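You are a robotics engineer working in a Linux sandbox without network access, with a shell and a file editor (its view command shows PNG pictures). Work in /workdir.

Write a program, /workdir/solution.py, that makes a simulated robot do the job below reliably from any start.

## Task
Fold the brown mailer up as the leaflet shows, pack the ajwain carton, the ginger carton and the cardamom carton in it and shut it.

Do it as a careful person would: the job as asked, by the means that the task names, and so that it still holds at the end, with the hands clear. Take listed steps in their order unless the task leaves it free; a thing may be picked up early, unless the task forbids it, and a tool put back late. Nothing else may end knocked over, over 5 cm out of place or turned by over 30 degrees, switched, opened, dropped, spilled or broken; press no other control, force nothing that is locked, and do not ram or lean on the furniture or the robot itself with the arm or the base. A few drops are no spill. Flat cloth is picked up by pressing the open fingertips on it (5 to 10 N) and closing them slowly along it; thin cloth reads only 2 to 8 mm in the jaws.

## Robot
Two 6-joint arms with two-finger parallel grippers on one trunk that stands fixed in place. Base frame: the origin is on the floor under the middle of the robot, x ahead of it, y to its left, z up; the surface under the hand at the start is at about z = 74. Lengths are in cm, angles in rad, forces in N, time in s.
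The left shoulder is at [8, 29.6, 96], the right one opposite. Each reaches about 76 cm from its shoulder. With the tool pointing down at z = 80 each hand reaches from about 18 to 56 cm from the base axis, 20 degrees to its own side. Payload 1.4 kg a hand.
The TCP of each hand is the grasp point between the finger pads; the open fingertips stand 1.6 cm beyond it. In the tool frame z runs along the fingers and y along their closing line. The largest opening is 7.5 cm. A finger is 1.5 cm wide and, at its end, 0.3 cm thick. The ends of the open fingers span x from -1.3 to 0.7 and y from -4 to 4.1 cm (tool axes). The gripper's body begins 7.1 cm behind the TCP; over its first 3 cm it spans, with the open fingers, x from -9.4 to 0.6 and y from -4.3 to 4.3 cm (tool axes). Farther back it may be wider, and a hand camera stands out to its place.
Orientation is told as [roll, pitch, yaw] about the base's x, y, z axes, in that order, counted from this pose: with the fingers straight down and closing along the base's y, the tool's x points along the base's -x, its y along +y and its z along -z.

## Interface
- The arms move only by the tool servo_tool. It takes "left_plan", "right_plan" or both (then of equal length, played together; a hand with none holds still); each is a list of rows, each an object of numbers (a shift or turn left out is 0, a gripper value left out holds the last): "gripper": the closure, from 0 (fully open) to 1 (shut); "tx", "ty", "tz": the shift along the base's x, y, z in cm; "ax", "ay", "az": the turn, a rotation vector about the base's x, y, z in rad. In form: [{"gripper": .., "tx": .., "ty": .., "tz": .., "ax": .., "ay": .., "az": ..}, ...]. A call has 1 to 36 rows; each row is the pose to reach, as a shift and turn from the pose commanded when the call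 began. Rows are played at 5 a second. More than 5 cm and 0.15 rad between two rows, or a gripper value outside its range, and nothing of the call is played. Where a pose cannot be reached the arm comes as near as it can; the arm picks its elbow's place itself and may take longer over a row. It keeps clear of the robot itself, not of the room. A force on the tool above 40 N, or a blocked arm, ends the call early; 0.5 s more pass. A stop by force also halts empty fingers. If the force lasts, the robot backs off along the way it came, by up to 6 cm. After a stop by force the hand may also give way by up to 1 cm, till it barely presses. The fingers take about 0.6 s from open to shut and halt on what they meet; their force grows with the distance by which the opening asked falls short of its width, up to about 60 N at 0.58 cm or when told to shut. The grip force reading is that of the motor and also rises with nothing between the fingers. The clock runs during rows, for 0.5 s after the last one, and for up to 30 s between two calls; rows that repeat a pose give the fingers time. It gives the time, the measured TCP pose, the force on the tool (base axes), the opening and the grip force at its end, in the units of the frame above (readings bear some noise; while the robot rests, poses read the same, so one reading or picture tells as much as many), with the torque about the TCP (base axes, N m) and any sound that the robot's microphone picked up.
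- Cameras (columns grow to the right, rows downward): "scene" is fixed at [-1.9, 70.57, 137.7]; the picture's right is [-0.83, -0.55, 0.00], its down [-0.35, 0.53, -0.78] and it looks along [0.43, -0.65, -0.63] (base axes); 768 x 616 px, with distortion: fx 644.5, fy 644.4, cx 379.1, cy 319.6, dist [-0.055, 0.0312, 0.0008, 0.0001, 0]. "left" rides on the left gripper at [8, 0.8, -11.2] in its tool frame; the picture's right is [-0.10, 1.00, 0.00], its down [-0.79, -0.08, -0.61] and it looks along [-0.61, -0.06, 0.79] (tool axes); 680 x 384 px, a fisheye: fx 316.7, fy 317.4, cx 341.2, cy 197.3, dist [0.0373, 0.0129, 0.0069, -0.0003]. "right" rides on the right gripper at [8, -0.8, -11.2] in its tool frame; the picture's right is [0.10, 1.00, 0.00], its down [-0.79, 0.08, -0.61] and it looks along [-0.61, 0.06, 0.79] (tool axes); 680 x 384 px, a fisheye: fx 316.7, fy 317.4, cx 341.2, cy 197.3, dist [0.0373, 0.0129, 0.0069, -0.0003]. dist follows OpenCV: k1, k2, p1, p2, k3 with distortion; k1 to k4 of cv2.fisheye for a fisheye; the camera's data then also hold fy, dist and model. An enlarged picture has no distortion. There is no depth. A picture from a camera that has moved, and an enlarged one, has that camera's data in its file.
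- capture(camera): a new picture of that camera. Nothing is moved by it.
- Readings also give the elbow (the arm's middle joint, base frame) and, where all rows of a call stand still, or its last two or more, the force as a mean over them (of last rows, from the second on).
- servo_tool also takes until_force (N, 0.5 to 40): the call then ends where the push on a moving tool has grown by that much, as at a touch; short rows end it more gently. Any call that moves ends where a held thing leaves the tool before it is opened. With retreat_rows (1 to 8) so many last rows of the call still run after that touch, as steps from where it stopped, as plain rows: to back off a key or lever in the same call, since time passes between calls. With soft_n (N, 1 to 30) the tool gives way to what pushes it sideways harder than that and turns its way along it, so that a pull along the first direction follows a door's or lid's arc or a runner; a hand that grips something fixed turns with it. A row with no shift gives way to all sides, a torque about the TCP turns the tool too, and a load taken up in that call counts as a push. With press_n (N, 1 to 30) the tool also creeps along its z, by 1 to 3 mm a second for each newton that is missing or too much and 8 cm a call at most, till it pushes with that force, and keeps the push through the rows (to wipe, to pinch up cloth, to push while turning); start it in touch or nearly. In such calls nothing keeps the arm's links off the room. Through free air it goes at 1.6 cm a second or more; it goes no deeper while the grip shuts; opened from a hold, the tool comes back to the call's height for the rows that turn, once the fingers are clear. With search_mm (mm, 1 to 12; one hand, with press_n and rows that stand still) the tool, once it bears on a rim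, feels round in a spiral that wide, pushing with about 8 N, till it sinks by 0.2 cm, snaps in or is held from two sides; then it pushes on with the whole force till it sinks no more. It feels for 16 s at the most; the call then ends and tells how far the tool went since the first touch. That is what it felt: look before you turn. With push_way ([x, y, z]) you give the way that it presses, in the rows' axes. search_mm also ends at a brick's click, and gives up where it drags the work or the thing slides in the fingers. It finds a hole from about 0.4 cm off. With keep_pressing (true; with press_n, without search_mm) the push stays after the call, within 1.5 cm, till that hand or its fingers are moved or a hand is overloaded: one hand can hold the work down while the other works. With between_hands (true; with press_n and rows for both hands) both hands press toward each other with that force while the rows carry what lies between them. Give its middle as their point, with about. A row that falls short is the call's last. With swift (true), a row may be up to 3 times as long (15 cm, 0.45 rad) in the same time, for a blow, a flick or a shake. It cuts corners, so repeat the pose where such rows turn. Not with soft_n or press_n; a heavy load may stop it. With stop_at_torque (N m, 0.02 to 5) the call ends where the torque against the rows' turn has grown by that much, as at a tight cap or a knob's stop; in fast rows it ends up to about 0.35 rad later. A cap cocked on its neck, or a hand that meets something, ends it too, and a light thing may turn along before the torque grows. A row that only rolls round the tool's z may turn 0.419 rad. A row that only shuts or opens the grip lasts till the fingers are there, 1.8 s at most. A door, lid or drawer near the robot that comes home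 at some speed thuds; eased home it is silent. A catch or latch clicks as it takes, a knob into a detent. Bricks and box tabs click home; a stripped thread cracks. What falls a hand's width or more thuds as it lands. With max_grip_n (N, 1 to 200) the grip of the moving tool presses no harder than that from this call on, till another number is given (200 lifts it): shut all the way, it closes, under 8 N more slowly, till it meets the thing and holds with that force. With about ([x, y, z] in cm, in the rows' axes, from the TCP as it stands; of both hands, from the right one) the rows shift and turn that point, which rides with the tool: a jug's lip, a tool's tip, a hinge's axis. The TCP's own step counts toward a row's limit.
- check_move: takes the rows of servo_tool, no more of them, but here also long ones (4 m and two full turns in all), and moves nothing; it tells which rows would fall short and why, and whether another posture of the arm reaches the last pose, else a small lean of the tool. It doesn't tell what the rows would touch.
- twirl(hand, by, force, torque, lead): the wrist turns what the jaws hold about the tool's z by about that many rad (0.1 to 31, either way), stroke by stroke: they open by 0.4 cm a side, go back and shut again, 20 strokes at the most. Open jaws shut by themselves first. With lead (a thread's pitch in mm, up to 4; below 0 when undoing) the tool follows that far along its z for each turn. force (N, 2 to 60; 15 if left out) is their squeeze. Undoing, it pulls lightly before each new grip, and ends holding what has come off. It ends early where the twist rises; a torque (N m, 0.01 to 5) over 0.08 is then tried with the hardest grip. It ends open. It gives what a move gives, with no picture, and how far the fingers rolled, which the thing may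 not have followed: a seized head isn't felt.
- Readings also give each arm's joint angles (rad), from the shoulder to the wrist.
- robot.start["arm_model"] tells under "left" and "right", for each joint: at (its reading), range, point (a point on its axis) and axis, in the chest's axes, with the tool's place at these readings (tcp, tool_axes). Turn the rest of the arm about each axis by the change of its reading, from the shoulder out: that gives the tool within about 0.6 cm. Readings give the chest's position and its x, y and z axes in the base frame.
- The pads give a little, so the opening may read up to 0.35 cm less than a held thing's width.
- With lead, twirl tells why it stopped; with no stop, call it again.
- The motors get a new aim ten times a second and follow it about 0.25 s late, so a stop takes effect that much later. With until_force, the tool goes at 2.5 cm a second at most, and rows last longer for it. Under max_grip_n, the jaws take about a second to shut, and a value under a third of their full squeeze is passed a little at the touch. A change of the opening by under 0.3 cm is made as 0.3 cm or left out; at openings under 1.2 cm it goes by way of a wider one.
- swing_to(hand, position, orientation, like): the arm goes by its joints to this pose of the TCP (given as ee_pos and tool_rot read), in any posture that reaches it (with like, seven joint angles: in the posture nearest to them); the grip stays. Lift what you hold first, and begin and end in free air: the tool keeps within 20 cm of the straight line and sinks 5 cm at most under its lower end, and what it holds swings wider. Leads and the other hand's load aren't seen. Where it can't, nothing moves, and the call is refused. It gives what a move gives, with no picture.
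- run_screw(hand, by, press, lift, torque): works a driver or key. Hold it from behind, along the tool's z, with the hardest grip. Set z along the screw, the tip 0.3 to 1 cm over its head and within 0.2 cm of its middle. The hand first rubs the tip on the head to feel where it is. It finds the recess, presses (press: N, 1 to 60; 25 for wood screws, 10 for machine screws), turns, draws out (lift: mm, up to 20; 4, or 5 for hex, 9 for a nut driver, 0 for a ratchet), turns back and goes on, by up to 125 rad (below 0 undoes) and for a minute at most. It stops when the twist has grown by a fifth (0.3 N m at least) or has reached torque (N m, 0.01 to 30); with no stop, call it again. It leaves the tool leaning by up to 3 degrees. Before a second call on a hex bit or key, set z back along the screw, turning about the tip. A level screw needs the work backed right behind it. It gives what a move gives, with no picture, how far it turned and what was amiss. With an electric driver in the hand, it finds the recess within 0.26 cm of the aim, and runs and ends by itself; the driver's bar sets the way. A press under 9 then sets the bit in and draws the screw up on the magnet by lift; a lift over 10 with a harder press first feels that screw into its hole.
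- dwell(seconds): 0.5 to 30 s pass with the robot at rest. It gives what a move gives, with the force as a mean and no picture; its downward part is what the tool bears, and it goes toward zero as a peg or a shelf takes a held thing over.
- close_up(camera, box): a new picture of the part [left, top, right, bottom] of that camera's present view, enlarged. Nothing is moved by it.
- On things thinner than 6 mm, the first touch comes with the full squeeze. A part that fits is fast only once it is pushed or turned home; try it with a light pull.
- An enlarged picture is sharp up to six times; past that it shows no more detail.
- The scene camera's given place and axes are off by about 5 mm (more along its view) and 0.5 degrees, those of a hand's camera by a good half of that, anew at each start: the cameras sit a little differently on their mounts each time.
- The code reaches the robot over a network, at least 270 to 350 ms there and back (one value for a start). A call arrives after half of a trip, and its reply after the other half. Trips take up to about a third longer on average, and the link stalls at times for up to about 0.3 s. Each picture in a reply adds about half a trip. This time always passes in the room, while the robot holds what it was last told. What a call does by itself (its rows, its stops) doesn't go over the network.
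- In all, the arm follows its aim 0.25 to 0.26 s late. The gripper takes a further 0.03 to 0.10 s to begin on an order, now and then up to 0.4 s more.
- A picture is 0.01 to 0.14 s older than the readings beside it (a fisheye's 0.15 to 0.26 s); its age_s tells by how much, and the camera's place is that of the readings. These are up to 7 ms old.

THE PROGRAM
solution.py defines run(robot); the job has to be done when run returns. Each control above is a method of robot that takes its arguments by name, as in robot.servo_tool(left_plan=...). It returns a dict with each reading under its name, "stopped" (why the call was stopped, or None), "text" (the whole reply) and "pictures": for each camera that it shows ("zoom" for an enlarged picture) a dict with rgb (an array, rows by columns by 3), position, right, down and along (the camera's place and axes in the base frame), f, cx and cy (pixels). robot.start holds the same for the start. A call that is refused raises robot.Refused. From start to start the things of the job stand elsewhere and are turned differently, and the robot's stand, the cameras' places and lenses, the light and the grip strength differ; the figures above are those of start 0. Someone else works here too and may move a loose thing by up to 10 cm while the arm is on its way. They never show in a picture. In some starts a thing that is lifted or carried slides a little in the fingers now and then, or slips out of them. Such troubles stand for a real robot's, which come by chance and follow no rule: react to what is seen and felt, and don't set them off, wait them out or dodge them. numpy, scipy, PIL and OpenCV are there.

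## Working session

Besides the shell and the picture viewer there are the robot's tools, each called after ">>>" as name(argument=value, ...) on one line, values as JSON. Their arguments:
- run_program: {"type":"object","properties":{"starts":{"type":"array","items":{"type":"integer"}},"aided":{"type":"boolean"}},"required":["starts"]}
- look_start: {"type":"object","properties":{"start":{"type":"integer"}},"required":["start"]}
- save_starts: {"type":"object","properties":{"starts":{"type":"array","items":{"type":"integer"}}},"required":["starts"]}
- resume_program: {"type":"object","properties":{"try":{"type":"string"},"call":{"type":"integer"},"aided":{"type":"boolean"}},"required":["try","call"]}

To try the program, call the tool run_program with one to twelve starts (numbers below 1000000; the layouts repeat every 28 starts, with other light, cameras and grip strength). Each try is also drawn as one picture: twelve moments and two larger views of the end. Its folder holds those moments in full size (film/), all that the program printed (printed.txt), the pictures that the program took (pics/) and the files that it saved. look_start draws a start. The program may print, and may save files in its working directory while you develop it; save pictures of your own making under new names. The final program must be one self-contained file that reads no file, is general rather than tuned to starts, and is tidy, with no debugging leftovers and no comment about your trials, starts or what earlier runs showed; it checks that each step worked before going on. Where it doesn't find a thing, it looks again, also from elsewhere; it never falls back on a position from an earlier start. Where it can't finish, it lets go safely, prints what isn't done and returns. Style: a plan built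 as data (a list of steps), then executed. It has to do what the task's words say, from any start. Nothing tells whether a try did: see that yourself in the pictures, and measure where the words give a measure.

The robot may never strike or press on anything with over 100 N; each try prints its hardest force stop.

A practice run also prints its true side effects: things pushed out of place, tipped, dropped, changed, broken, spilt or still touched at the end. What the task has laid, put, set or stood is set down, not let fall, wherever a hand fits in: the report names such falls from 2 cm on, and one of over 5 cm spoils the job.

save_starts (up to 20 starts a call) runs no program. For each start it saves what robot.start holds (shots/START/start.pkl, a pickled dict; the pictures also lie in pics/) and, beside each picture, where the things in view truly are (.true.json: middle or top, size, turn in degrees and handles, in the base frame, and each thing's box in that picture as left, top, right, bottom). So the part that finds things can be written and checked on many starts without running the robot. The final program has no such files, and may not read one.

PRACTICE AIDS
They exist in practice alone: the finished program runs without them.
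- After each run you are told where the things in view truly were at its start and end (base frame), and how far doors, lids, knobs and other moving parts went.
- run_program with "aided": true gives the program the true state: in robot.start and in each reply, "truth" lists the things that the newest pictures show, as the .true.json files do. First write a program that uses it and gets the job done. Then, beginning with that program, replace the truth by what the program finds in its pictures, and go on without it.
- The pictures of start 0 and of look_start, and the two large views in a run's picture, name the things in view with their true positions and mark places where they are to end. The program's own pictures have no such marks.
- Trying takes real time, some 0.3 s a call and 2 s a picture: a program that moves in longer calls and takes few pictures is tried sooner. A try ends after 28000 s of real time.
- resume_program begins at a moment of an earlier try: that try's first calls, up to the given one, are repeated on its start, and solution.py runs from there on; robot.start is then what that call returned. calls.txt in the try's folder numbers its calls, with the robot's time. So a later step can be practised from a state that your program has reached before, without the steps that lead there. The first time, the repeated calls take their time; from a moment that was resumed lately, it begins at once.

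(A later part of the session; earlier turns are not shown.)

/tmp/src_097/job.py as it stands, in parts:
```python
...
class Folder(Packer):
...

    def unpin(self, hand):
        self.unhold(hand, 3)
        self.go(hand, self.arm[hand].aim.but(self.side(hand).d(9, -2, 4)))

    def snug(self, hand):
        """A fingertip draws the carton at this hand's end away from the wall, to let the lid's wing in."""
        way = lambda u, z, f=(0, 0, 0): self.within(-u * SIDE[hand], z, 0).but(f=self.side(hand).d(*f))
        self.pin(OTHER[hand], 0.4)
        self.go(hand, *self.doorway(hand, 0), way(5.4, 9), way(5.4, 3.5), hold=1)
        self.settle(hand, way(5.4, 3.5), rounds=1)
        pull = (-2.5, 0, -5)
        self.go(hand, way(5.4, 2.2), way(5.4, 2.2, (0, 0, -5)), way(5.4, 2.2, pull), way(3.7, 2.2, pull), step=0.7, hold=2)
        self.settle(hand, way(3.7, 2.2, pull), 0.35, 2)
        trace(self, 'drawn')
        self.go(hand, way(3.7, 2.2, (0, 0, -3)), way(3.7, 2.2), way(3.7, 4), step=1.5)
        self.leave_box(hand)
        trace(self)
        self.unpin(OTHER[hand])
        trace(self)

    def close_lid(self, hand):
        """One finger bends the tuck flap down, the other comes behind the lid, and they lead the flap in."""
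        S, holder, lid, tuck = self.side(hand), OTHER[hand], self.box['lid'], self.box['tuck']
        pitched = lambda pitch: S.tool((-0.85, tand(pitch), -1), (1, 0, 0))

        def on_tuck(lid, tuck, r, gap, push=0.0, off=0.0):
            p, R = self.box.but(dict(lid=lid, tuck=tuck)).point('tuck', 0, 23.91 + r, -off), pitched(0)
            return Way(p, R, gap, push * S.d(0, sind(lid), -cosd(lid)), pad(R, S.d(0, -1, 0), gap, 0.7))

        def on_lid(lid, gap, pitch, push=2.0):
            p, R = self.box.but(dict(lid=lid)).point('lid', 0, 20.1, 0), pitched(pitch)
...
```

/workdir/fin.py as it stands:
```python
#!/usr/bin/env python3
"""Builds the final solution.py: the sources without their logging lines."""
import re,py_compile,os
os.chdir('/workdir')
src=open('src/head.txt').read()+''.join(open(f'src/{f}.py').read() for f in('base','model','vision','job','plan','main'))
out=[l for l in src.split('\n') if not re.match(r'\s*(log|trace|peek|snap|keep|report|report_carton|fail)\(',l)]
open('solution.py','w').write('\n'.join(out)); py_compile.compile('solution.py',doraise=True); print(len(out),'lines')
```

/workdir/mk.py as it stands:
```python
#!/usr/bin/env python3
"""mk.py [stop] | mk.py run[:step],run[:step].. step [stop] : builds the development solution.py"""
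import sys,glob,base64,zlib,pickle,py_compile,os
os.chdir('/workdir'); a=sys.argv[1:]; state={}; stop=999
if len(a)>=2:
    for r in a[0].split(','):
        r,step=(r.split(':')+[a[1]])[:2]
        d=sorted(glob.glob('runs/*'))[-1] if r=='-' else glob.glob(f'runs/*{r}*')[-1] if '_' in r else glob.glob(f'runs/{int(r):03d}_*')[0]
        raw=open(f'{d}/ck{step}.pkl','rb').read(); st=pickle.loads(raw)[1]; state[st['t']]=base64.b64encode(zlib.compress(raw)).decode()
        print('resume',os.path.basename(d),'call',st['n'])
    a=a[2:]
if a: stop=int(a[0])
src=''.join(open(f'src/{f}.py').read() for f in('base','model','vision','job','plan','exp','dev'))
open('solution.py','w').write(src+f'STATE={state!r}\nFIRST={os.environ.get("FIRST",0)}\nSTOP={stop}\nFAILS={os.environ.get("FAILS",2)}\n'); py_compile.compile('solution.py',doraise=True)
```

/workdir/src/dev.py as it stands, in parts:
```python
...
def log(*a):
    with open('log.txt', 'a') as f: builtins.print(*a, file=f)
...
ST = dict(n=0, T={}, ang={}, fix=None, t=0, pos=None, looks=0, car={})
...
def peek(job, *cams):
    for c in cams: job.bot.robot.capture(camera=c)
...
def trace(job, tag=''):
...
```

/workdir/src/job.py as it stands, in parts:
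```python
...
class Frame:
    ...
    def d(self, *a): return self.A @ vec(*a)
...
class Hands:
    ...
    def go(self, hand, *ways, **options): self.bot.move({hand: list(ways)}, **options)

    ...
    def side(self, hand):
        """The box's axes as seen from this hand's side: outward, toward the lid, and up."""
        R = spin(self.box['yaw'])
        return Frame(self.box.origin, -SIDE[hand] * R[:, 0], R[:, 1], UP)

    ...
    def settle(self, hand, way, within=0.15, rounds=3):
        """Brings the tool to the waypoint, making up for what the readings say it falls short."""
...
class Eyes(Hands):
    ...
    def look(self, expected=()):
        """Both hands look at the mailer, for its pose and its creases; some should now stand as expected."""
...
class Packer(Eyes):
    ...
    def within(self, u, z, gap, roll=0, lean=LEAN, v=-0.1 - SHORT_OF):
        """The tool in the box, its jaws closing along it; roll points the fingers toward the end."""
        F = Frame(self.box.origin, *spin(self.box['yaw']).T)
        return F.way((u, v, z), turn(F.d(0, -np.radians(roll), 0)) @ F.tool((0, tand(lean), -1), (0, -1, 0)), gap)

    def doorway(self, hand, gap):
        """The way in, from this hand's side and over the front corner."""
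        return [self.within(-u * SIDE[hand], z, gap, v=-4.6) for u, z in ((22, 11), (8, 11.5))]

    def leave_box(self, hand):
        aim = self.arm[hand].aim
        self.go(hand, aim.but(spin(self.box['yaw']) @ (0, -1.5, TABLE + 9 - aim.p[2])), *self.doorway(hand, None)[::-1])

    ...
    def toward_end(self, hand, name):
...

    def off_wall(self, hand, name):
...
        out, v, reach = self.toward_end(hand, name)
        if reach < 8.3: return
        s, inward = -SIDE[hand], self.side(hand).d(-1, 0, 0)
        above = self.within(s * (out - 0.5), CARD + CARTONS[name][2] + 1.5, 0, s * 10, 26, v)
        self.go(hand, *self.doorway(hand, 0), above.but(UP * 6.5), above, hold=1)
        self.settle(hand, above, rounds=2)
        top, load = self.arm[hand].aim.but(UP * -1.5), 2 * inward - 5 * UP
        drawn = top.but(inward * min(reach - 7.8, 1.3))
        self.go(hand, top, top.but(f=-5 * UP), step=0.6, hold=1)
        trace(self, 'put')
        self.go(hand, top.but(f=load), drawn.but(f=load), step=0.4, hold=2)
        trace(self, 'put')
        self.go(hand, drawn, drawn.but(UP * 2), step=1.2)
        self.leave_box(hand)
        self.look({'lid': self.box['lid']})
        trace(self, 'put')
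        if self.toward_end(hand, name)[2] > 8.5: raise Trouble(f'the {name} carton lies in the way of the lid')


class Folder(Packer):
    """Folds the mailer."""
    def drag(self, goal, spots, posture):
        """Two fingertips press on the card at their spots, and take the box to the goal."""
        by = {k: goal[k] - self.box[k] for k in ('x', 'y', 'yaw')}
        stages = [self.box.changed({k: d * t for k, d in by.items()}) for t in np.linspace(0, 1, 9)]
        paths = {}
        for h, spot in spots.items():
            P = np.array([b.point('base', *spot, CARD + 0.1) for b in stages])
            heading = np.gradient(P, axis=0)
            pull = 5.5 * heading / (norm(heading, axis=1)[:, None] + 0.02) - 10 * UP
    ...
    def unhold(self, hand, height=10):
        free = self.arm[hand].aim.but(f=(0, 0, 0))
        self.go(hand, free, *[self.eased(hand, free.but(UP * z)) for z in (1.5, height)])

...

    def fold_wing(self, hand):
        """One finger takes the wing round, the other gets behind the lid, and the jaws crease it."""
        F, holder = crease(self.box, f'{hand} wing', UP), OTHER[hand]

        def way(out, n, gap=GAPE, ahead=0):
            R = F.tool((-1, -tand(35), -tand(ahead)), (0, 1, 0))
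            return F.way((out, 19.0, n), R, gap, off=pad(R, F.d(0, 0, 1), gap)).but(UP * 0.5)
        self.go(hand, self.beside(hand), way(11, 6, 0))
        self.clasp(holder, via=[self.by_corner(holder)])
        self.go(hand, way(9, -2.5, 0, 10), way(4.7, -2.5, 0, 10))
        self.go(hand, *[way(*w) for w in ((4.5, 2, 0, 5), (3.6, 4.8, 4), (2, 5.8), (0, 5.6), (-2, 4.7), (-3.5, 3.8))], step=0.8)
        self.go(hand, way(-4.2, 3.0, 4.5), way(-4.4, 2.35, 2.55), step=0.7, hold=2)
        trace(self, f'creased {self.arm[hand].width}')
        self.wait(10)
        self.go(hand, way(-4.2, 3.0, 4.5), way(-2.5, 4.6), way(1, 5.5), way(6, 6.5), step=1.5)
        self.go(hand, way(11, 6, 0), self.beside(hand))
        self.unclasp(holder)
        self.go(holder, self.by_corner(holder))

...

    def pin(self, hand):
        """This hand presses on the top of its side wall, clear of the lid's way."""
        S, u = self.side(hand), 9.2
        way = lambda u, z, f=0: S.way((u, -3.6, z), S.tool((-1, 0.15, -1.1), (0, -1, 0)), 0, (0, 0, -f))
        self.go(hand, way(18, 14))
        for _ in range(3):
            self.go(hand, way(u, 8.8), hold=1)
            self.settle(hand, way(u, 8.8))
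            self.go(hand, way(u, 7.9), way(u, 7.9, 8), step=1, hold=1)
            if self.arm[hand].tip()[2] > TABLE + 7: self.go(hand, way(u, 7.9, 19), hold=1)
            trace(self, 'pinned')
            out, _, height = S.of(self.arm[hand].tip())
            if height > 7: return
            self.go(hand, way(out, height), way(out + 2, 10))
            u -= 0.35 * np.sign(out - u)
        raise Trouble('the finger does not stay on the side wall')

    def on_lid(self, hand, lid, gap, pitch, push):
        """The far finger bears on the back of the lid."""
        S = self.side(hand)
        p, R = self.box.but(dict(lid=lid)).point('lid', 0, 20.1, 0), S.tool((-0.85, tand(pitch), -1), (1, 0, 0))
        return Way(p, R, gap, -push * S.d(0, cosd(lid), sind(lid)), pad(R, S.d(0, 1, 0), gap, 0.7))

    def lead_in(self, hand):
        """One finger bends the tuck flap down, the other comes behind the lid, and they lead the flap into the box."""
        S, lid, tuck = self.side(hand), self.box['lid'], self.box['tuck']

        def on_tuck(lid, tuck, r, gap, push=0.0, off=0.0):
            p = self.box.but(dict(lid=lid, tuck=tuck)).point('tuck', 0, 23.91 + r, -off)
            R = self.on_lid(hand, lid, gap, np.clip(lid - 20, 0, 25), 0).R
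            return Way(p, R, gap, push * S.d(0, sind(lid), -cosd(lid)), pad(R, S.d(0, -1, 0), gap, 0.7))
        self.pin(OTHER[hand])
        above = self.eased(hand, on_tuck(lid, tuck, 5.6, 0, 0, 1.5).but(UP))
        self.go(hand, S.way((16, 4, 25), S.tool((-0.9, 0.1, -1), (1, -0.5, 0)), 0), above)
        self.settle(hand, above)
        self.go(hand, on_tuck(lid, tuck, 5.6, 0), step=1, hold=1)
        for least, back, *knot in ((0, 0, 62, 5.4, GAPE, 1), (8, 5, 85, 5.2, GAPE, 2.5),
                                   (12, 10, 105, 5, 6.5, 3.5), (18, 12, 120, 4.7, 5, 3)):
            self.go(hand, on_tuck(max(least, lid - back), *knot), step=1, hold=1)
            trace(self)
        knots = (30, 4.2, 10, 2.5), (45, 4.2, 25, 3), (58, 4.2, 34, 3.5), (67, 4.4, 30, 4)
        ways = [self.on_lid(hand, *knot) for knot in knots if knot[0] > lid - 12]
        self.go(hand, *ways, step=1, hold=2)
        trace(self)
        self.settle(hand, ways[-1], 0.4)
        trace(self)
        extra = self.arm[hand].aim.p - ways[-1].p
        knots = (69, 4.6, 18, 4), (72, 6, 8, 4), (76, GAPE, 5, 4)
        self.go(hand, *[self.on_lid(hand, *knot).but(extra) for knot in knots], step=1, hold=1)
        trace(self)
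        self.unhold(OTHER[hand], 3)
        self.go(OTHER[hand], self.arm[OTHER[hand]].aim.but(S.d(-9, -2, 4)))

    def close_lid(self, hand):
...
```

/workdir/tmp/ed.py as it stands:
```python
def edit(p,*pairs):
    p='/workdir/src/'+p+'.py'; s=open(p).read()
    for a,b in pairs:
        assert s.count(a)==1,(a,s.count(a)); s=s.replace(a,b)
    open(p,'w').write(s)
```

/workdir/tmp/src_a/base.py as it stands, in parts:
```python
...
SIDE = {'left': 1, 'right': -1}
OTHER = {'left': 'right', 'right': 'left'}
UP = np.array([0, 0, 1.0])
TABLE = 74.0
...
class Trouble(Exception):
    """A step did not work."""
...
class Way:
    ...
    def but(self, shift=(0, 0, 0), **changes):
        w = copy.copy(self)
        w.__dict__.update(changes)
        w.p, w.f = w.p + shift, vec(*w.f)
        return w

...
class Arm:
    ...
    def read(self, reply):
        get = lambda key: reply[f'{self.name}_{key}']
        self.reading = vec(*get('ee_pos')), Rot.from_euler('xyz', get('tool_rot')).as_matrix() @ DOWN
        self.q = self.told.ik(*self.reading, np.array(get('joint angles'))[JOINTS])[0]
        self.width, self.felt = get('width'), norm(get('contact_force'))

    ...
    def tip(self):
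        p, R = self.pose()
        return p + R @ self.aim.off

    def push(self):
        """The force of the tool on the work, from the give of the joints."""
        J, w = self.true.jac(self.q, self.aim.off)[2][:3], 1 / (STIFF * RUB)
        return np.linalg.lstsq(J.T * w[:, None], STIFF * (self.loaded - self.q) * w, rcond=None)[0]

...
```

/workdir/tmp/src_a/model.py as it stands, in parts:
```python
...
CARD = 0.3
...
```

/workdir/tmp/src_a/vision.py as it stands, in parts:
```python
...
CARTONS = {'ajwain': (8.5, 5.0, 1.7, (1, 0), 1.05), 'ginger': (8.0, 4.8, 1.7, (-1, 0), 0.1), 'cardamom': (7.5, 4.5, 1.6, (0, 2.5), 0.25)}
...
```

```bash
cd /workdir; for d in runs/108_*; do echo "== $d"; grep -c TROUBLE $d/log.txt; grep "TROUBLE\|STOP\|FAIL\|DONE" $d/log.txt | cut -c1-160; awk '/^\[22\]/{p=1} /^\[25\]/{p=0} p' $d/log.txt | grep -v "TEXT\|in jaws\|saw\|squeezed" | cut -c1-200; done
```

```text
== runs/108_start139
1
STOP stopped in row 3 (right hand): the held thing left the tool; the commanded pose is now the measured one
TROUBLE a move ended early: stopped in row 3 (right hand): the held thing left the tool; the commanded pose is now the measured one
DONE
[22] pack the cardamom carton call 460 t=1016
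STOP stopped in row 3 (right hand): the held thing left the tool; the commanded pose is now the measured one
TROUBLE a move ended early: stopped in row 3 (right hand): the held thing left the tool; the commanded pose is now the measured one
  fail |r 45.1,-2.5,2.6 P-0,-0,0
  look22 41.8,-1.3,-93 leak3.8 err 0.4,0,-0.9 rfe:86/90 rbe:83/90
  look23 40.6,-0.4,-91 leak3.3 err 0.2,-0.1,-0.7 rfe:86/90 rbe:83/90
  put ajw(5.4,0.1,1.1,3) gin(-5.6,0.3,1.1,-3) car(0.1,0.3,1.1,0) |r -0.2,-1.4,0.9 P-0,1,-2
  look24 40.5,-0.3,-91 leak3.1 err 0.1,0.0,-0.6 rfe:86/90 rbe:83/90
  look25 40.8,-0.3,-91 leak3.3 err 0.5,0.0,-0.8 rfe:86/90 rbe:83/90
  end M0.0,-0.5 y1 ajw(5.5,0.1,1.1,4) car(0.1,0.3,1.1,1)
[23] keep the ajwain carton off the right wall call 520 t=1112
  ajwain at 5.49,0.00 askew 4
  end
[24] keep the ginger carton off the left wall call 520 t=1112
  ginger at 5.45,0.23 askew 4
  end
== runs/108_start32
0
DONE
[22] pack the cardamom carton call 447 t=953
  put car(0,0.2,1.1,0) |r 0.0,-1.4,0.8 P-1,1,-3
  look22 40.5,0.3,-91 leak2.6 err 0,0,0.0 lbe:85/90 rfe:85/90
  look23 40.6,0.3,-91 leak3.0 err 0.1,0,-0.2 lbe:85/90 rfe:85/90
  end M0,-0.1 y0 ajw(5.6,0.1,1.1,1)
[23] keep the ajwain carton off the right wall call 476 t=994
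  ajwain at 5.61,0.07 askew 1
  end
[24] keep the ginger carton off the left wall call 476 t=994
  ginger at 5.54,0.00 askew 1
  end
== runs/108_start42
0
DONE
[22] pack the cardamom carton call 463 t=1010
  put car(-0.1,0.3,1.1,-1) |r 0,-1.4,0.9 P-0,1,-2
  look21 40.4,-0.5,-92 leak2.0 err 0.1,0.0,-0.5 rbe:86/90
  look22 40.5,-0.5,-92 leak2.8 err 0.2,0.0,-0.7 rbe:86/90
  end M0.0,-0.2 y1
[23] keep the ajwain carton off the right wall call 491 t=1051
  ajwain at 5.36,0.67 askew 3
  end
[24] keep the ginger carton off the left wall call 491 t=1051
  ginger at 5.48,0.20 askew 3
  end
== runs/108_start53
2
TROUBLE the jaws missed the ajwain carton
TROUBLE the ajwain carton lies in the way of the lid
DONE
[22] pack the cardamom carton call 469 t=1015
  put car(0.0,-0.1,1.1,0) |r -0.1,-1.1,0.7 P-0,0,-1
  look22 41.1,-1.0,-93 leak3.0 err -0.1,-0.1,-0.8 Lid:-14/-8 lbe:82/90
  look23 41.1,-1.0,-93 leak3.1 err -0.1,-0.1,-0.8 lbe:82/90
  end M-0.1,0.1 y1 gin(-5.8,-0.1,1.1,-4)
[23] keep the ajwain carton off the right wall call 498 t=1057
  ajwain at 5.65,0.04 askew 3
  put |r 5.1,0.1,2.4 e0,0.0,0.4 P-0,1,-6
  put
  look24 41.1,-1.0,-93 leak3.2 err -0.1,-0.1,-0.8 lbe:82/90
  put
  ajwain at 5.85,0.06 askew 3
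TROUBLE the ajwain carton lies in the way of the lid
  fail
  look25 41.0,-0.9,-93 leak2.5 err -0.2,0.0,-0.9 lbe:82/90
  ajwain at 5.66,0.06 askew 2
  put M0,0.2 y1
  put
  look26 41.1,-1.0,-93 leak3.2 err -0.1,-0.1,-0.7 lbe:82/90
  put M-0.1,0.1 y1
  ajwain at 5.75,0.05 askew 2
  end
[24] keep the ginger carton off the left wall call 526 t=1110
  ginger at 5.56,-0.15 askew 4
  end
```

```bash
cd /workdir && sed -n 1,58p src/base.py | grep -n "STIFF\|RUB\|FLEX\|SAG"; python3 - <<'EOF'
import sys; sys.path.insert(0,'tmp')
from ed import edit
edit('job',("""        top, load = self.arm[hand].aim.but(UP * -1.5), 2 * inward - 5 * UP
        drawn = top.but(inward * min(reach - 7.8, 1.3))
        self.go(hand, top, top.but(f=-5 * UP), step=0.6, hold=1)
        trace(self, 'put')
        self.go(hand, top.but(f=load), drawn.but(f=load), step=0.4, hold=2)
        trace(self, 'put')
        self.go(hand, drawn, drawn.but(UP * 2), step=1.2)
""","""        top, by = arm.aim.but(UP * -1.5), min(reach - 7.8, 1.2)
        self.go(hand, top, top.but(f=-3 * UP), step=0.6, hold=1)
        start = arm.tip()
        trace(self, 'put')
        for pull in np.arange(1, 8, 0.7):
            self.go(hand, top.but(by * inward, f=pull * inward - 3 * UP), step=0.4, hold=1)
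            peek(self, OTHER[hand], 'scene')
            trace(self, 'put'); log('   pull', round(pull, 1), round((arm.tip() - start) @ inward, 2), arm.push(), arm.tip()[2] - TABLE, ST['T'][name + ' carton']['centre'], ST['T']['brown mailer']['centre'])
            if (arm.tip() - start) @ inward > by: break
        self.go(hand, top.but(by * inward), top.but(by * inward + 2 * UP), step=1.2)
"""),("""        s, inward = -SIDE[hand], self.side(hand).d(-1, 0, 0)
        above""","""        s, arm, inward = -SIDE[hand], self.arm[hand], self.side(hand).d(-1, 0, 0)
        above"""),("if reach < 8.3: return","if reach < 8.0: return"))
EOF
FAILS=0 ./mk.py 108_start53 23 25
```

```text
45:STIFF = vec(80, 80, 80, 12, 11, 11) * 100        # N cm / rad
46:RUB = vec(3, 9, 7, 5, 5, 4) / 1000               # lag of each joint from friction, rad
47:SAG = vec(0, 3, -3, 0, 0, 0) / 1000
49:FLEX = 0.08                                      # give of the links, as a share of the motors' give
resume 108_start53 call 498
```

>>> resume_program(try="108_start53", call=498, aided=true)

```text
start 53: the program ran to its end; ended at 1132 s after 57 calls; force stops 0; side effects: none; picture: runs/109_start53/film.png
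truly, at the start (base frame, cm): brown mailer middle [41.3, 16.7, 74.1], turned -145.0 degrees; ajwain carton middle [27.0, 41.6, 74.8], turned 64.0 degrees; brown mailer inside top [41.5, 16.4, 74.3], turned -145.0 degrees; ginger carton middle [46.3, 41.7, 74.8], turned -140.0 degrees; cardamom carton middle [30.6, -21.5, 74.8], turned -80.0 degrees; brown mailer right inner wall middle [23.8, 4.3, 74.1], turned to 0.0 degrees (shut 90.0, open 0.0); brown mailer right wall top middle [27.0, 6.6, 74.1], turned to 0.0 degrees (shut 90.0, open 0.0); brown mailer right outer wall middle [30.3, 8.9, 74.1], turned to -0.0 degrees (shut 90.0, open 0.0); brown mailer right back ear middle [36.8, 2.3, 74.1], turned to 0.0 degrees (shut 90.0, open 0.0); brown mailer right front ear middle [26.2, 17.2, 74.1], turned to -0.0 degrees (shut 90.0, open 0.0); brown mailer right lid wing middle [42.6, -4.9, 74.1], turned to 0.0 degrees (shut 90.0, open 0.0); brown mailer front wall middle [35.9, 24.3, 74.1], turned to 0.0 degrees (shut 90.0, open 0.0); brown mailer back wall middle [46.7, 9.1, 74.1], turned to -0.0 degrees (shut 90.0, open 0.0); brown mailer left front ear middle [45.8, 31.1, 74.1], turned to -0.0 degrees (shut 90.0, open 0.0); brown mailer lid middle [52.0, 1.7, 74.1], turned to -0.0 degrees (shut 90.0, open 0.0); brown mailer left outer wall middle [52.3, 24.5, 74.1], turned to -0.0 degrees (shut 90.0, open 0.0)
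truly, at the end (base frame, cm): brown mailer middle [41.7, -0.8, 74.1], turned -93.0 degrees; ajwain carton middle [41.5, -6.5, 75.1], turned 0.0 degrees; brown mailer inside top [42.1, -0.9, 74.3], turned -93.0 degrees; ginger carton middle [42.0, 4.8, 75.1], turned 173.0 degrees; cardamom carton middle [41.7, -0.8, 75.1], turned 177.0 degrees; brown mailer right lid wing middle [47.6, -12.6, 86.8], turned to -0.9 degrees (shut 90.0, open 0.0); brown mailer left lid wing middle [48.9, 10.2, 86.8], turned to 0.0 degrees (shut 90.0, open 0.0); brown mailer right wall top middle [41.2, -10.3, 81.4], turned to 90.4 degrees (shut 90.0, open 0.0); brown mailer left wall top middle [42.3, 8.7, 81.5], turned to 90.1 degrees (shut 90.0, open 0.0); brown mailer right outer wall middle [41.2, -10.7, 77.8], turned to 89.6 degrees (shut 90.0, open 0.0); brown mailer right back ear middle [44.3, -10.5, 77.7], turned to 89.5 degrees (shut 90.0, open 0.0); brown mailer right inner wall middle [41.2, -10.0, 77.9], turned to 89.0 degrees (shut 90.0, open 0.0); brown mailer right front ear middle [38.0, -10.1, 77.7], turned to 89.5 degrees (shut 90.0, open 0.0); brown mailer left outer wall middle [42.3, 9.0, 77.8], turned to 89.6 degrees (shut 90.0, open 0.0); brown mailer left front ear middle [39.1, 8.8, 77.7], turned to 89.5 degrees (shut 90.0, open 0.0); brown mailer left inner wall middle [42.3, 8.3, 77.9], turned to 89.4 degrees (shut 90.0, open 0.0)
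truly, parts that move: brown mailer right inner wall turns from 90 (shut) to 0 (open) degrees: 0 at the start, 0 to 111.3 on the way, 89 at the end; brown mailer right wall top turns from 90 (shut) to 0 (open) degrees: 0 at the start, 0 to 99.5 on the way, 90.4 at the end; brown mailer right outer wall turns from 90 (shut) to 0 (open) degrees: -0 at the start, -0 to 90.3 on the way, 89.6 at the end; brown mailer right back ear turns from 90 (shut) to 0 (open) degrees: 0 at the start, -33.9 to 156.7 on the way, 89.5 at the end; brown mailer right front ear turns from 90 (shut) to 0 (open) degrees: -0 at the start, -53.6 to 154.4 on the way, 89.5 at the end; brown mailer right lid wing turns from 90 (shut) to 0 (open) degrees: 0 at the start, -1 to 5.7 on the way, -0.9 at the end; brown mailer front wall turns from 90 (shut) to 0 (open) degrees: 0 at the start, 0 to 153.8 on the way, 89.4 at the end; brown mailer back wall turns from 90 (shut) to 0 (open) degrees: -0 at the start, -0 to 148.6 on the way, 89.4 at the end
```

```bash
cd /workdir; cut -c1-200 runs/109_start53/log.txt
```

```text
[23] keep the ajwain carton off the right wall call 498 t=1058
  look24 41.1,-1.0,-93 leak3.2 err -0.1,-0.1,-0.8 lbe:82/90
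  ajwain at 5.68,0.06 askew 2
  put |r 5.1,0.1,2.4 e0,0.0,0.4 P-0,1,-5
  put
   pull 1.0 0.05 [ 0.6  1.7 -3.9] 2.411500291719136 [41.0, -6.8, 75.1] [41.3, -1.1, 74.1]
  put
   pull 1.7 0.09 [ 1.   2.5 -4.6] 2.4070516033381324 [41.0, -6.8, 75.1] [41.3, -1.1, 74.1]
  put M-0.2,0.1 y1 ajw(5.7,0.1,1.1,3) gin(-5.8,0,1.1,-4)
   pull 2.4 0.22 [ 0.9  3.  -4.7] 2.3935139639180534 [41.1, -6.7, 75.1] [41.3, -1.0, 74.1]
  put ajw(5.6,0.1,1.1,3) car(-0.1,-0.1,1.1,0)
   pull 3.1 0.32 [ 0.9  3.6 -4.5] 2.410500042127765 [41.1, -6.6, 75.1] [41.3, -1.0, 74.1]
  put M-1.1,0.2 y1 car(0.0,0.0,1.1,0) |r 3.9,0.3,2.4 e-0.7,0.2,0.4 P-3,0,-5
   pull 3.8 1.23 [ 0.6  3.  -4.6] 2.3895873300566706 [41.3, -5.7, 75.1] [41.5, -0.1, 74.1]
  look25 41.3,0.0,-93 leak3.0 err -0.1,0,-0.7 lbe:82/90
  put M0,0.0 y1
  ajwain at 5.63,0.04 askew 4
  end
[24] keep the ginger carton off the left wall call 529 t=1096
  ginger at 5.53,-0.17 askew 4
  put |l -4.9,-0.1,2.3 P-0,0,-4
  put
   pull 1.0 0.09 [ 1.1 -1.7 -5.1] 2.3460293752441572 [41.8, 5.7, 75.1] [41.5, -0.1, 74.1]
  put
   pull 1.7 0.16 [ 1.2 -2.3 -5.3] 2.338185259476546 [41.8, 5.7, 75.1] [41.5, -0.1, 74.1]
  put gin(-5.7,0.0,1.1,-4)
   pull 2.4 0.17 [ 1.  -2.9 -5.1] 2.321591766426053 [41.8, 5.6, 75.1] [41.5, -0.1, 74.1]
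  put
   pull 3.1 0.18 [ 0.9 -3.6 -5. ] 2.3136592483066067 [41.8, 5.6, 75.1] [41.5, -0.1, 74.1]
  put M0.6,0.3 y1 ajw(5.7,0.1,1.1,3) gin(-5.6,0.0,1.1,-4) |l -4.0,0.0,2.3 e0.7,0.2,0.3 P3,1,-4
   pull 3.8 0.95 [ 0.3 -3.2 -4. ] 2.3250602164677048 [42.0, 4.8, 75.1] [41.7, -0.8, 74.1]
  look26 41.6,-0.8,-94 leak3.1 err 0.0,-0.1,-1.1 lbe:82/90
  put M-0.1,0 y1
  ginger at 5.40,-0.16 askew 4
  end
```

```bash
cd /workdir && python3 - <<'EOF'
import sys,re; sys.path.insert(0,'tmp')
from ed import edit
s=open('src/job.py').read()
i=s.index("    def off_wall("); j=s.index("\n\nclass Folder(Packer):")
s=s[:i].rstrip('\n')+'\n'+s[j:]
pin=s[s.index("    def pin(self, hand):"):s.index("    def on_lid(")]
s=s.replace(pin,'')
new=pin+'''    def unpin(self, hand):
        self.unhold(hand, 3)
        self.go(hand, self.arm[hand].aim.but(self.side(hand).d(9, -2, 4)))

    def off_wall(self, hand, name):
        """If a carton lies where the lid's wing comes down, a fingertip on its top draws it inward."""
        out, v, reach = self.toward_end(hand, name)
        if reach < 8.0: return
        s, arm, inward = -SIDE[hand], self.arm[hand], self.side(hand).d(-1, 0, 0)
        above = self.within(s * (out - 0.5), CARD + CARTONS[name][2] + 1.5, 0, s * 10, 26, v)
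        self.pin(OTHER[hand])
        self.go(hand, *self.doorway(hand, 0), above.but(UP * 6.5), above, hold=1)
        self.settle(hand, above, rounds=2)
        top, by = arm.aim.but(UP * -1.5), min(reach - 7.8, 1.2)
        self.go(hand, top, top.but(f=-2 * UP), step=0.6, hold=1)
        start = arm.tip()
        trace(self, 'put')
        for pull in np.arange(1, 8, 0.7):
            self.go(hand, top.but(by * inward, f=pull * inward - 2 * UP), step=0.4, hold=1)
            peek(self, OTHER[hand], 'scene')
            trace(self, 'put'); log('   pull', round(pull, 1), round((arm.tip() - start) @ inward, 2), arm.push(), arm.tip()[2] - TABLE, ST['T'][name + ' carton']['centre'], ST['T']['brown mailer']['centre'])
            if (arm.tip() - start) @ inward > by: break
        self.go(hand, top.but(by * inward), top.but(by * inward + 2 * UP), step=1.2)
        self.leave_box(hand)
        self.unpin(OTHER[hand])
        self.look({'lid': self.box['lid']})
        trace(self, 'put')
        if self.toward_end(hand, name)[2] > 8.5: raise Trouble(f'the {name} carton lies in the way of the lid')

'''
s=s.replace("    def fold_wing(self, hand):",new+"    def fold_wing(self, hand):")
s=s.replace("""        self.unhold(OTHER[hand], 3)
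        self.go(OTHER[hand], self.arm[OTHER[hand]].aim.but(S.d(-9, -2, 4)))
""","""        self.unpin(OTHER[hand])
""")
open('src/job.py','w').write(s)
EOF
FAILS=0 ./mk.py 108_start53 23 25
```

```text
resume 108_start53 call 498
```

>>> resume_program(try="108_start53", call=498, aided=true)

```text
start 53: the program ran to its end; ended at 1159 s after 68 calls; force stops 0; side effects: none; picture: runs/110_start53/film.png
truly, at the start (base frame, cm): brown mailer middle [41.3, 16.7, 74.1], turned -145.0 degrees; ajwain carton middle [27.0, 41.6, 74.8], turned 64.0 degrees; brown mailer inside top [41.5, 16.4, 74.3], turned -145.0 degrees; ginger carton middle [46.3, 41.7, 74.8], turned -140.0 degrees; cardamom carton middle [30.6, -21.5, 74.8], turned -80.0 degrees; brown mailer right inner wall middle [23.8, 4.3, 74.1], turned to 0.0 degrees (shut 90.0, open 0.0); brown mailer right wall top middle [27.0, 6.6, 74.1], turned to 0.0 degrees (shut 90.0, open 0.0); brown mailer right outer wall middle [30.3, 8.9, 74.1], turned to -0.0 degrees (shut 90.0, open 0.0); brown mailer right back ear middle [36.8, 2.3, 74.1], turned to 0.0 degrees (shut 90.0, open 0.0); brown mailer right front ear middle [26.2, 17.2, 74.1], turned to -0.0 degrees (shut 90.0, open 0.0); brown mailer right lid wing middle [42.6, -4.9, 74.1], turned to 0.0 degrees (shut 90.0, open 0.0); brown mailer front wall middle [35.9, 24.3, 74.1], turned to 0.0 degrees (shut 90.0, open 0.0); brown mailer back wall middle [46.7, 9.1, 74.1], turned to -0.0 degrees (shut 90.0, open 0.0); brown mailer left front ear middle [45.8, 31.1, 74.1], turned to -0.0 degrees (shut 90.0, open 0.0); brown mailer lid middle [52.0, 1.7, 74.1], turned to -0.0 degrees (shut 90.0, open 0.0); brown mailer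 left outer wall middle [52.3, 24.5, 74.1], turned to -0.0 degrees (shut 90.0, open 0.0)
truly, at the end (base frame, cm): brown mailer middle [41.3, -1.1, 74.1], turned -93.0 degrees; ajwain carton middle [41.2, -5.9, 75.1], turned -1.0 degrees; brown mailer inside top [41.7, -1.1, 74.3], turned -93.0 degrees; ginger carton middle [41.6, 3.8, 75.1], turned 175.0 degrees; cardamom carton middle [41.2, -1.1, 75.1], turned 178.0 degrees; brown mailer right lid wing middle [47.2, -12.9, 86.8], turned to -0.9 degrees (shut 90.0, open 0.0); brown mailer left lid wing middle [48.4, 9.9, 86.8], turned to 0.0 degrees (shut 90.0, open 0.0); brown mailer right wall top middle [40.7, -10.6, 81.4], turned to 90.5 degrees (shut 90.0, open 0.0); brown mailer left wall top middle [41.8, 8.4, 81.4], turned to 91.1 degrees (shut 90.0, open 0.0); brown mailer right outer wall middle [40.7, -10.9, 77.8], turned to 89.6 degrees (shut 90.0, open 0.0); brown mailer right back ear middle [43.9, -10.8, 77.7], turned to 89.5 degrees (shut 90.0, open 0.0); brown mailer right inner wall middle [40.7, -10.2, 77.9], turned to 89.0 degrees (shut 90.0, open 0.0); brown mailer right front ear middle [37.6, -10.4, 77.7], turned to 89.5 degrees (shut 90.0, open 0.0); brown mailer left outer wall middle [41.8, 8.7, 77.8], turned to 89.6 degrees (shut 90.0, open 0.0); brown mailer left front ear middle [38.6, 8.6, 77.7], turned to 89.5 degrees (shut 90.0, open 0.0); brown mailer left inner wall middle [41.8, 8.0, 77.8], turned to 88.4 degrees (shut 90.0, open 0.0)
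truly, parts that move: brown mailer right inner wall turns from 90 (shut) to 0 (open) degrees: 0 at the start, 0 to 89 on the way, 89 at the end; brown mailer right wall top turns from 90 (shut) to 0 (open) degrees: 0 at the start, 0 to 90.5 on the way, 90.5 at the end; brown mailer right outer wall turns from 90 (shut) to 0 (open) degrees: -0 at the start, -0 to 89.7 on the way, 89.6 at the end; brown mailer right back ear turns from 90 (shut) to 0 (open) degrees: 0 at the start, 0 to 89.5 on the way, 89.5 at the end; brown mailer right front ear turns from 90 (shut) to 0 (open) degrees: -0 at the start, -0 to 89.5 on the way, 89.5 at the end; brown mailer right lid wing turns from 90 (shut) to 0 (open) degrees: 0 at the start, -0.9 to 0 on the way, -0.9 at the end; brown mailer front wall turns from 90 (shut) to 0 (open) degrees: 0 at the start, 0 to 89.4 on the way, 89.4 at the end; brown mailer back wall turns from 90 (shut) to 0 (open) degrees: -0 at the start, -0 to 89.4 on the way, 89.4 at the end
```

```bash
cd /workdir; cut -c1-200 runs/110_start53/log.txt
```

```text
[23] keep the ajwain carton off the right wall call 498 t=1058
  look24 41.1,-1.0,-93 leak3.2 err -0.1,-0.1,-0.8 lbe:82/90
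  ajwain at 5.74,0.01 askew 5
  pinned |l -9.2,-3.3,7.8 P-0,-0,-19
  put lt=92 |r 5.2,0.1,2.4 e0,0.1,0.4 P-0,0,-3
  put ajw(5.6,0,1.1,3)
   pull 1.0 0.29 [ 0.9  1.9 -4. ] 2.4290931155016295 [41.0, -6.7, 75.1] [41.3, -1.1, 74.1]
  put ajw(5.5,0,1.1,3)
   pull 1.7 0.45 [ 1.   2.4 -4.2] 2.382853003825801 [41.0, -6.6, 75.1] [41.3, -1.1, 74.1]
  put ajw(5.3,0.1,1.1,3) |r 4.5,0.1,2.4 e0.1,0.0,0.4 P-3,1,-4
   pull 2.4 0.68 [ 0.9  2.7 -4.4] 2.418145186959208 [41.1, -6.4, 75.1] [41.3, -1.1, 74.1]
  put ajw(4.8,0.2,1.1,2) |r 4.2,0.1,2.4 e-0.2,0.1,0.4 P-3,1,-3
   pull 3.1 0.98 [ 0.8  3.  -3.4] 2.399944566079583 [41.2, -5.9, 75.1] [41.3, -1.1, 74.1]
  look25 41.1,-1.0,-93 leak3.1 err -0.1,-0.1,-0.8 lbe:82/90
  put ajw(4.7,0.1,1.1,2) car(-0.1,-0.1,1.1,1)
  ajwain at 4.77,0.23 askew 1
  end
[24] keep the ginger carton off the left wall call 534 t=1109
  ginger at 5.55,-0.15 askew 4
  pinned |r 9.2,-3.8,7.7 P0,-0,-19
  put |l -4.9,-0.1,2.3 P-0,1,-3
  put gin(-5.7,-0.1,1.1,-4) |l -4.8,-0.1,2.4 e-0.2,0.0,0.4 P2,1,-4
   pull 1.0 0.12 [ 1.  -1.6 -4.5] 2.3870565015984795 [41.5, 4.6, 75.1] [41.3, -1.1, 74.1]
  put gin(-5.6,-0.1,1.1,-4) |l -4.7,-0.2,2.3 P2,1,-4
   pull 1.7 0.26 [ 0.9 -2.1 -4.2] 2.3118903105989546 [41.5, 4.5, 75.1] [41.3, -1.1, 74.1]
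  put
   pull 2.4 0.27 [ 0.8 -2.7 -3.9] 2.302488256984077 [41.5, 4.5, 75.1] [41.3, -1.1, 74.1]
  put gin(-5.5,-0.1,1.1,-4)
   pull 3.1 0.28 [ 0.8 -3.5 -3.8] 2.337252335846429 [41.5, 4.4, 75.1] [41.3, -1.1, 74.1]
  put ajw(4.8,0.2,1.1,2) gin(-4.9,0.0,1.1,-2) car(0.0,-0.1,1.1,1) |l -3.6,-0.1,2.4 e1.1,0.1,0.4 P3,1,-3
   pull 3.8 1.35 [ 0.7 -2.7 -3. ] 2.3600895196607468 [41.6, 3.8, 75.1] [41.3, -1.1, 74.1]
  look26 41.0,-1.0,-93 leak3.1 err -0.1,-0.1,-0.8 lbe:82/90
  put
  ginger at 4.70,0.01 askew 2
  end
```

```bash
cd /workdir && python3 - <<'EOF'
import sys,re; sys.path.insert(0,'tmp')
from ed import edit
s=open('src/job.py').read()
i=s.index("    def off_wall("); j=s.index("    def fold_wing(self, hand):")
s=s[:i]+'''    def off_wall(self, hand, name):
        """If a carton lies where the lid's wing comes down, a fingertip on its top draws it inward; the other hand holds the box."""
        out, v, reach = self.toward_end(hand, name)
        if reach < 8.3: return
        s, arm, inward = -SIDE[hand], self.arm[hand], self.side(hand).d(-1, 0, 0)
        above = self.within(s * (out - 0.5), CARD + CARTONS[name][2] + 1.5, 0, s * 10, 26, v)
        self.pin(OTHER[hand])
        self.go(hand, *self.doorway(hand, 0), above.but(UP * 6.5), above, hold=1)
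        self.settle(hand, above, rounds=2)
        top, by = arm.aim.but(UP * -1.5), min(reach - 7.9, 1.0)
        self.go(hand, top, top.but(f=-2 * UP), step=0.6, hold=1)
        start = arm.tip()
        for pull in np.arange(1, 7, 0.6):
            self.go(hand, top.but(by * inward, f=pull * inward - 2 * UP), step=0.4, hold=1)
            if (arm.tip() - start) @ inward > by: break
        self.go(hand, top.but(by * inward), top.but(by * inward + 2 * UP), step=1.2)
        self.leave_box(hand)
        self.unpin(OTHER[hand])
        self.look({'lid': self.box['lid']})
        trace(self, 'put')
        if self.toward_end(hand, name)[2] > 8.5: raise Trouble(f'the {name} carton lies in the way of the lid')

'''+s[j:]
open('src/job.py','w').write(s)
EOF
./fin.py; diff tmp/final_a.py solution.py; python3 -m pyflakes solution.py 2>&1 | head; cp solution.py tmp/final_b.py
```

```text
1564 lines
1042a1043,1054
>     def toward_end(self, hand, name):
>         """Where a packed carton lies, and how far it reaches toward this hand's end of the box, as the other hand last saw it."""
>         length, width = CARTONS[name][:2]
>         for view in [view for view in self.views[::-1] if view.hand != hand]:
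>             shift, = fit([view], self.box, {}, play=(0.4, 0.01), reaches=(5, 3))[1]
>             pose = find_carton(view.moved(shift), name, TABLE + CARD)
>             if pose is None or not self.in_box(pose): continue
>             out, v, _ = self.side(hand).of(vec(*pose[:2], TABLE))
>             askew = abs(wrap(pose[2] - self.box['yaw'] - 90, 180))
>             return out, v, out + (width * cosd(askew) + length * sind(askew)) / 2
>         raise Trouble(f'the {name} carton is not to be seen at its end of the box')
> 
1357a1370,1410
>     def pin(self, hand):
>         """This hand presses on the top of its side wall, clear of the lid's way."""
>         S, u = self.side(hand), 9.2
>         way = lambda u, z, f=0: S.way((u, -3.6, z), S.tool((-1, 0.15, -1.1), (0, -1, 0)), 0, (0, 0, -f))
>         self.go(hand, way(18, 14))
>         for _ in range(3):
>             self.go(hand, way(u, 8.8), hold=1)
>             self.settle(hand, way(u, 8.8))
>             self.go(hand, way(u, 7.9), way(u, 7.9, 8), step=1, hold=1)
>             if self.arm[hand].tip()[2] > TABLE + 7: self.go(hand, way(u, 7.9, 19), hold=1)
>             out, _, height = S.of(self.arm[hand].tip())
>             if height > 7: return
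>             self.go(hand, way(out, height), way(out + 2, 10))
>             u -= 0.35 * np.sign(out - u)
>         raise Trouble('the finger does not stay on the side wall')
> 
>     def unpin(self, hand):
>         self.unhold(hand, 3)
>         self.go(hand, self.arm[hand].aim.but(self.side(hand).d(9, -2, 4)))
> 
>     def off_wall(self, hand, name):
>         """If a carton lies where the lid's wing comes down, a fingertip on its top draws it inward; the other hand holds the box."""
>         out, v, reach = self.toward_end(hand, name)
>         if reach < 8.3: return
>         s, arm, inward = -SIDE[hand], self.arm[hand], self.side(hand).d(-1, 0, 0)
>         above = self.within(s * (out - 0.5), CARD + CARTONS[name][2] + 1.5, 0, s * 10, 26, v)
>         self.pin(OTHER[hand])
>         self.go(hand, *self.doorway(hand, 0), above.but(UP * 6.5), above, hold=1)
>         self.settle(hand, above, rounds=2)
>         top, by = arm.aim.but(UP * -1.5), min(reach - 7.9, 1.0)
>         self.go(hand, top, top.but(f=-2 * UP), step=0.6, hold=1)
>         start = arm.tip()
>         for pull in np.arange(1, 7, 0.6):
>             self.go(hand, top.but(by * inward, f=pull * inward - 2 * UP), step=0.4, hold=1)
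>             if (arm.tip() - start) @ inward > by: break
>         self.go(hand, top.but(by * inward), top.but(by * inward + 2 * UP), step=1.2)
>         self.leave_box(hand)
>         self.unpin(OTHER[hand])
>         self.look({'lid': self.box['lid']})
>         if self.toward_end(hand, name)[2] > 8.5: raise Trouble(f'the {name} carton lies in the way of the lid')
> 
1397,1412d1449
<     def pin(self, hand):
<         """This hand presses on the top of its side wall, clear of the lid's way."""
<         S, u = self.side(hand), 9.2
<         way = lambda u, z, f=0: S.way((u, -3.6, z), S.tool((-1, 0.15, -1.1), (0, -1, 0)), 0, (0, 0, -f))
<         self.go(hand, way(18, 14))
<         for _ in range(3):
<             self.go(hand, way(u, 8.8), hold=1)
<             self.settle(hand, way(u, 8.8))
<             self.go(hand, way(u, 7.9), way(u, 7.9, 8), step=1, hold=1)
<             if self.arm[hand].tip()[2] > TABLE + 7: self.go(hand, way(u, 7.9, 19), hold=1)
<             out, _, height = S.of(self.arm[hand].tip())
<             if height > 7: return
<             self.go(hand, way(out, height), way(out + 2, 10))
<             u -= 0.35 * np.sign(out - u)
<         raise Trouble('the finger does not stay on the side wall')
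< 
1442,1443c1479
<         self.unhold(OTHER[hand], 3)
<         self.go(OTHER[hand], self.arm[OTHER[hand]].aim.but(S.d(-9, -2, 4)))
---
>         self.unpin(OTHER[hand])
1493a1530,1531
>     at_home('keep the ajwain carton off the right wall', Folder.off_wall, ('right', 'ajwain')),
>     at_home('keep the ginger carton off the left wall', Folder.off_wall, ('left', 'ginger')),
python3.13: No module named pyflakes
```

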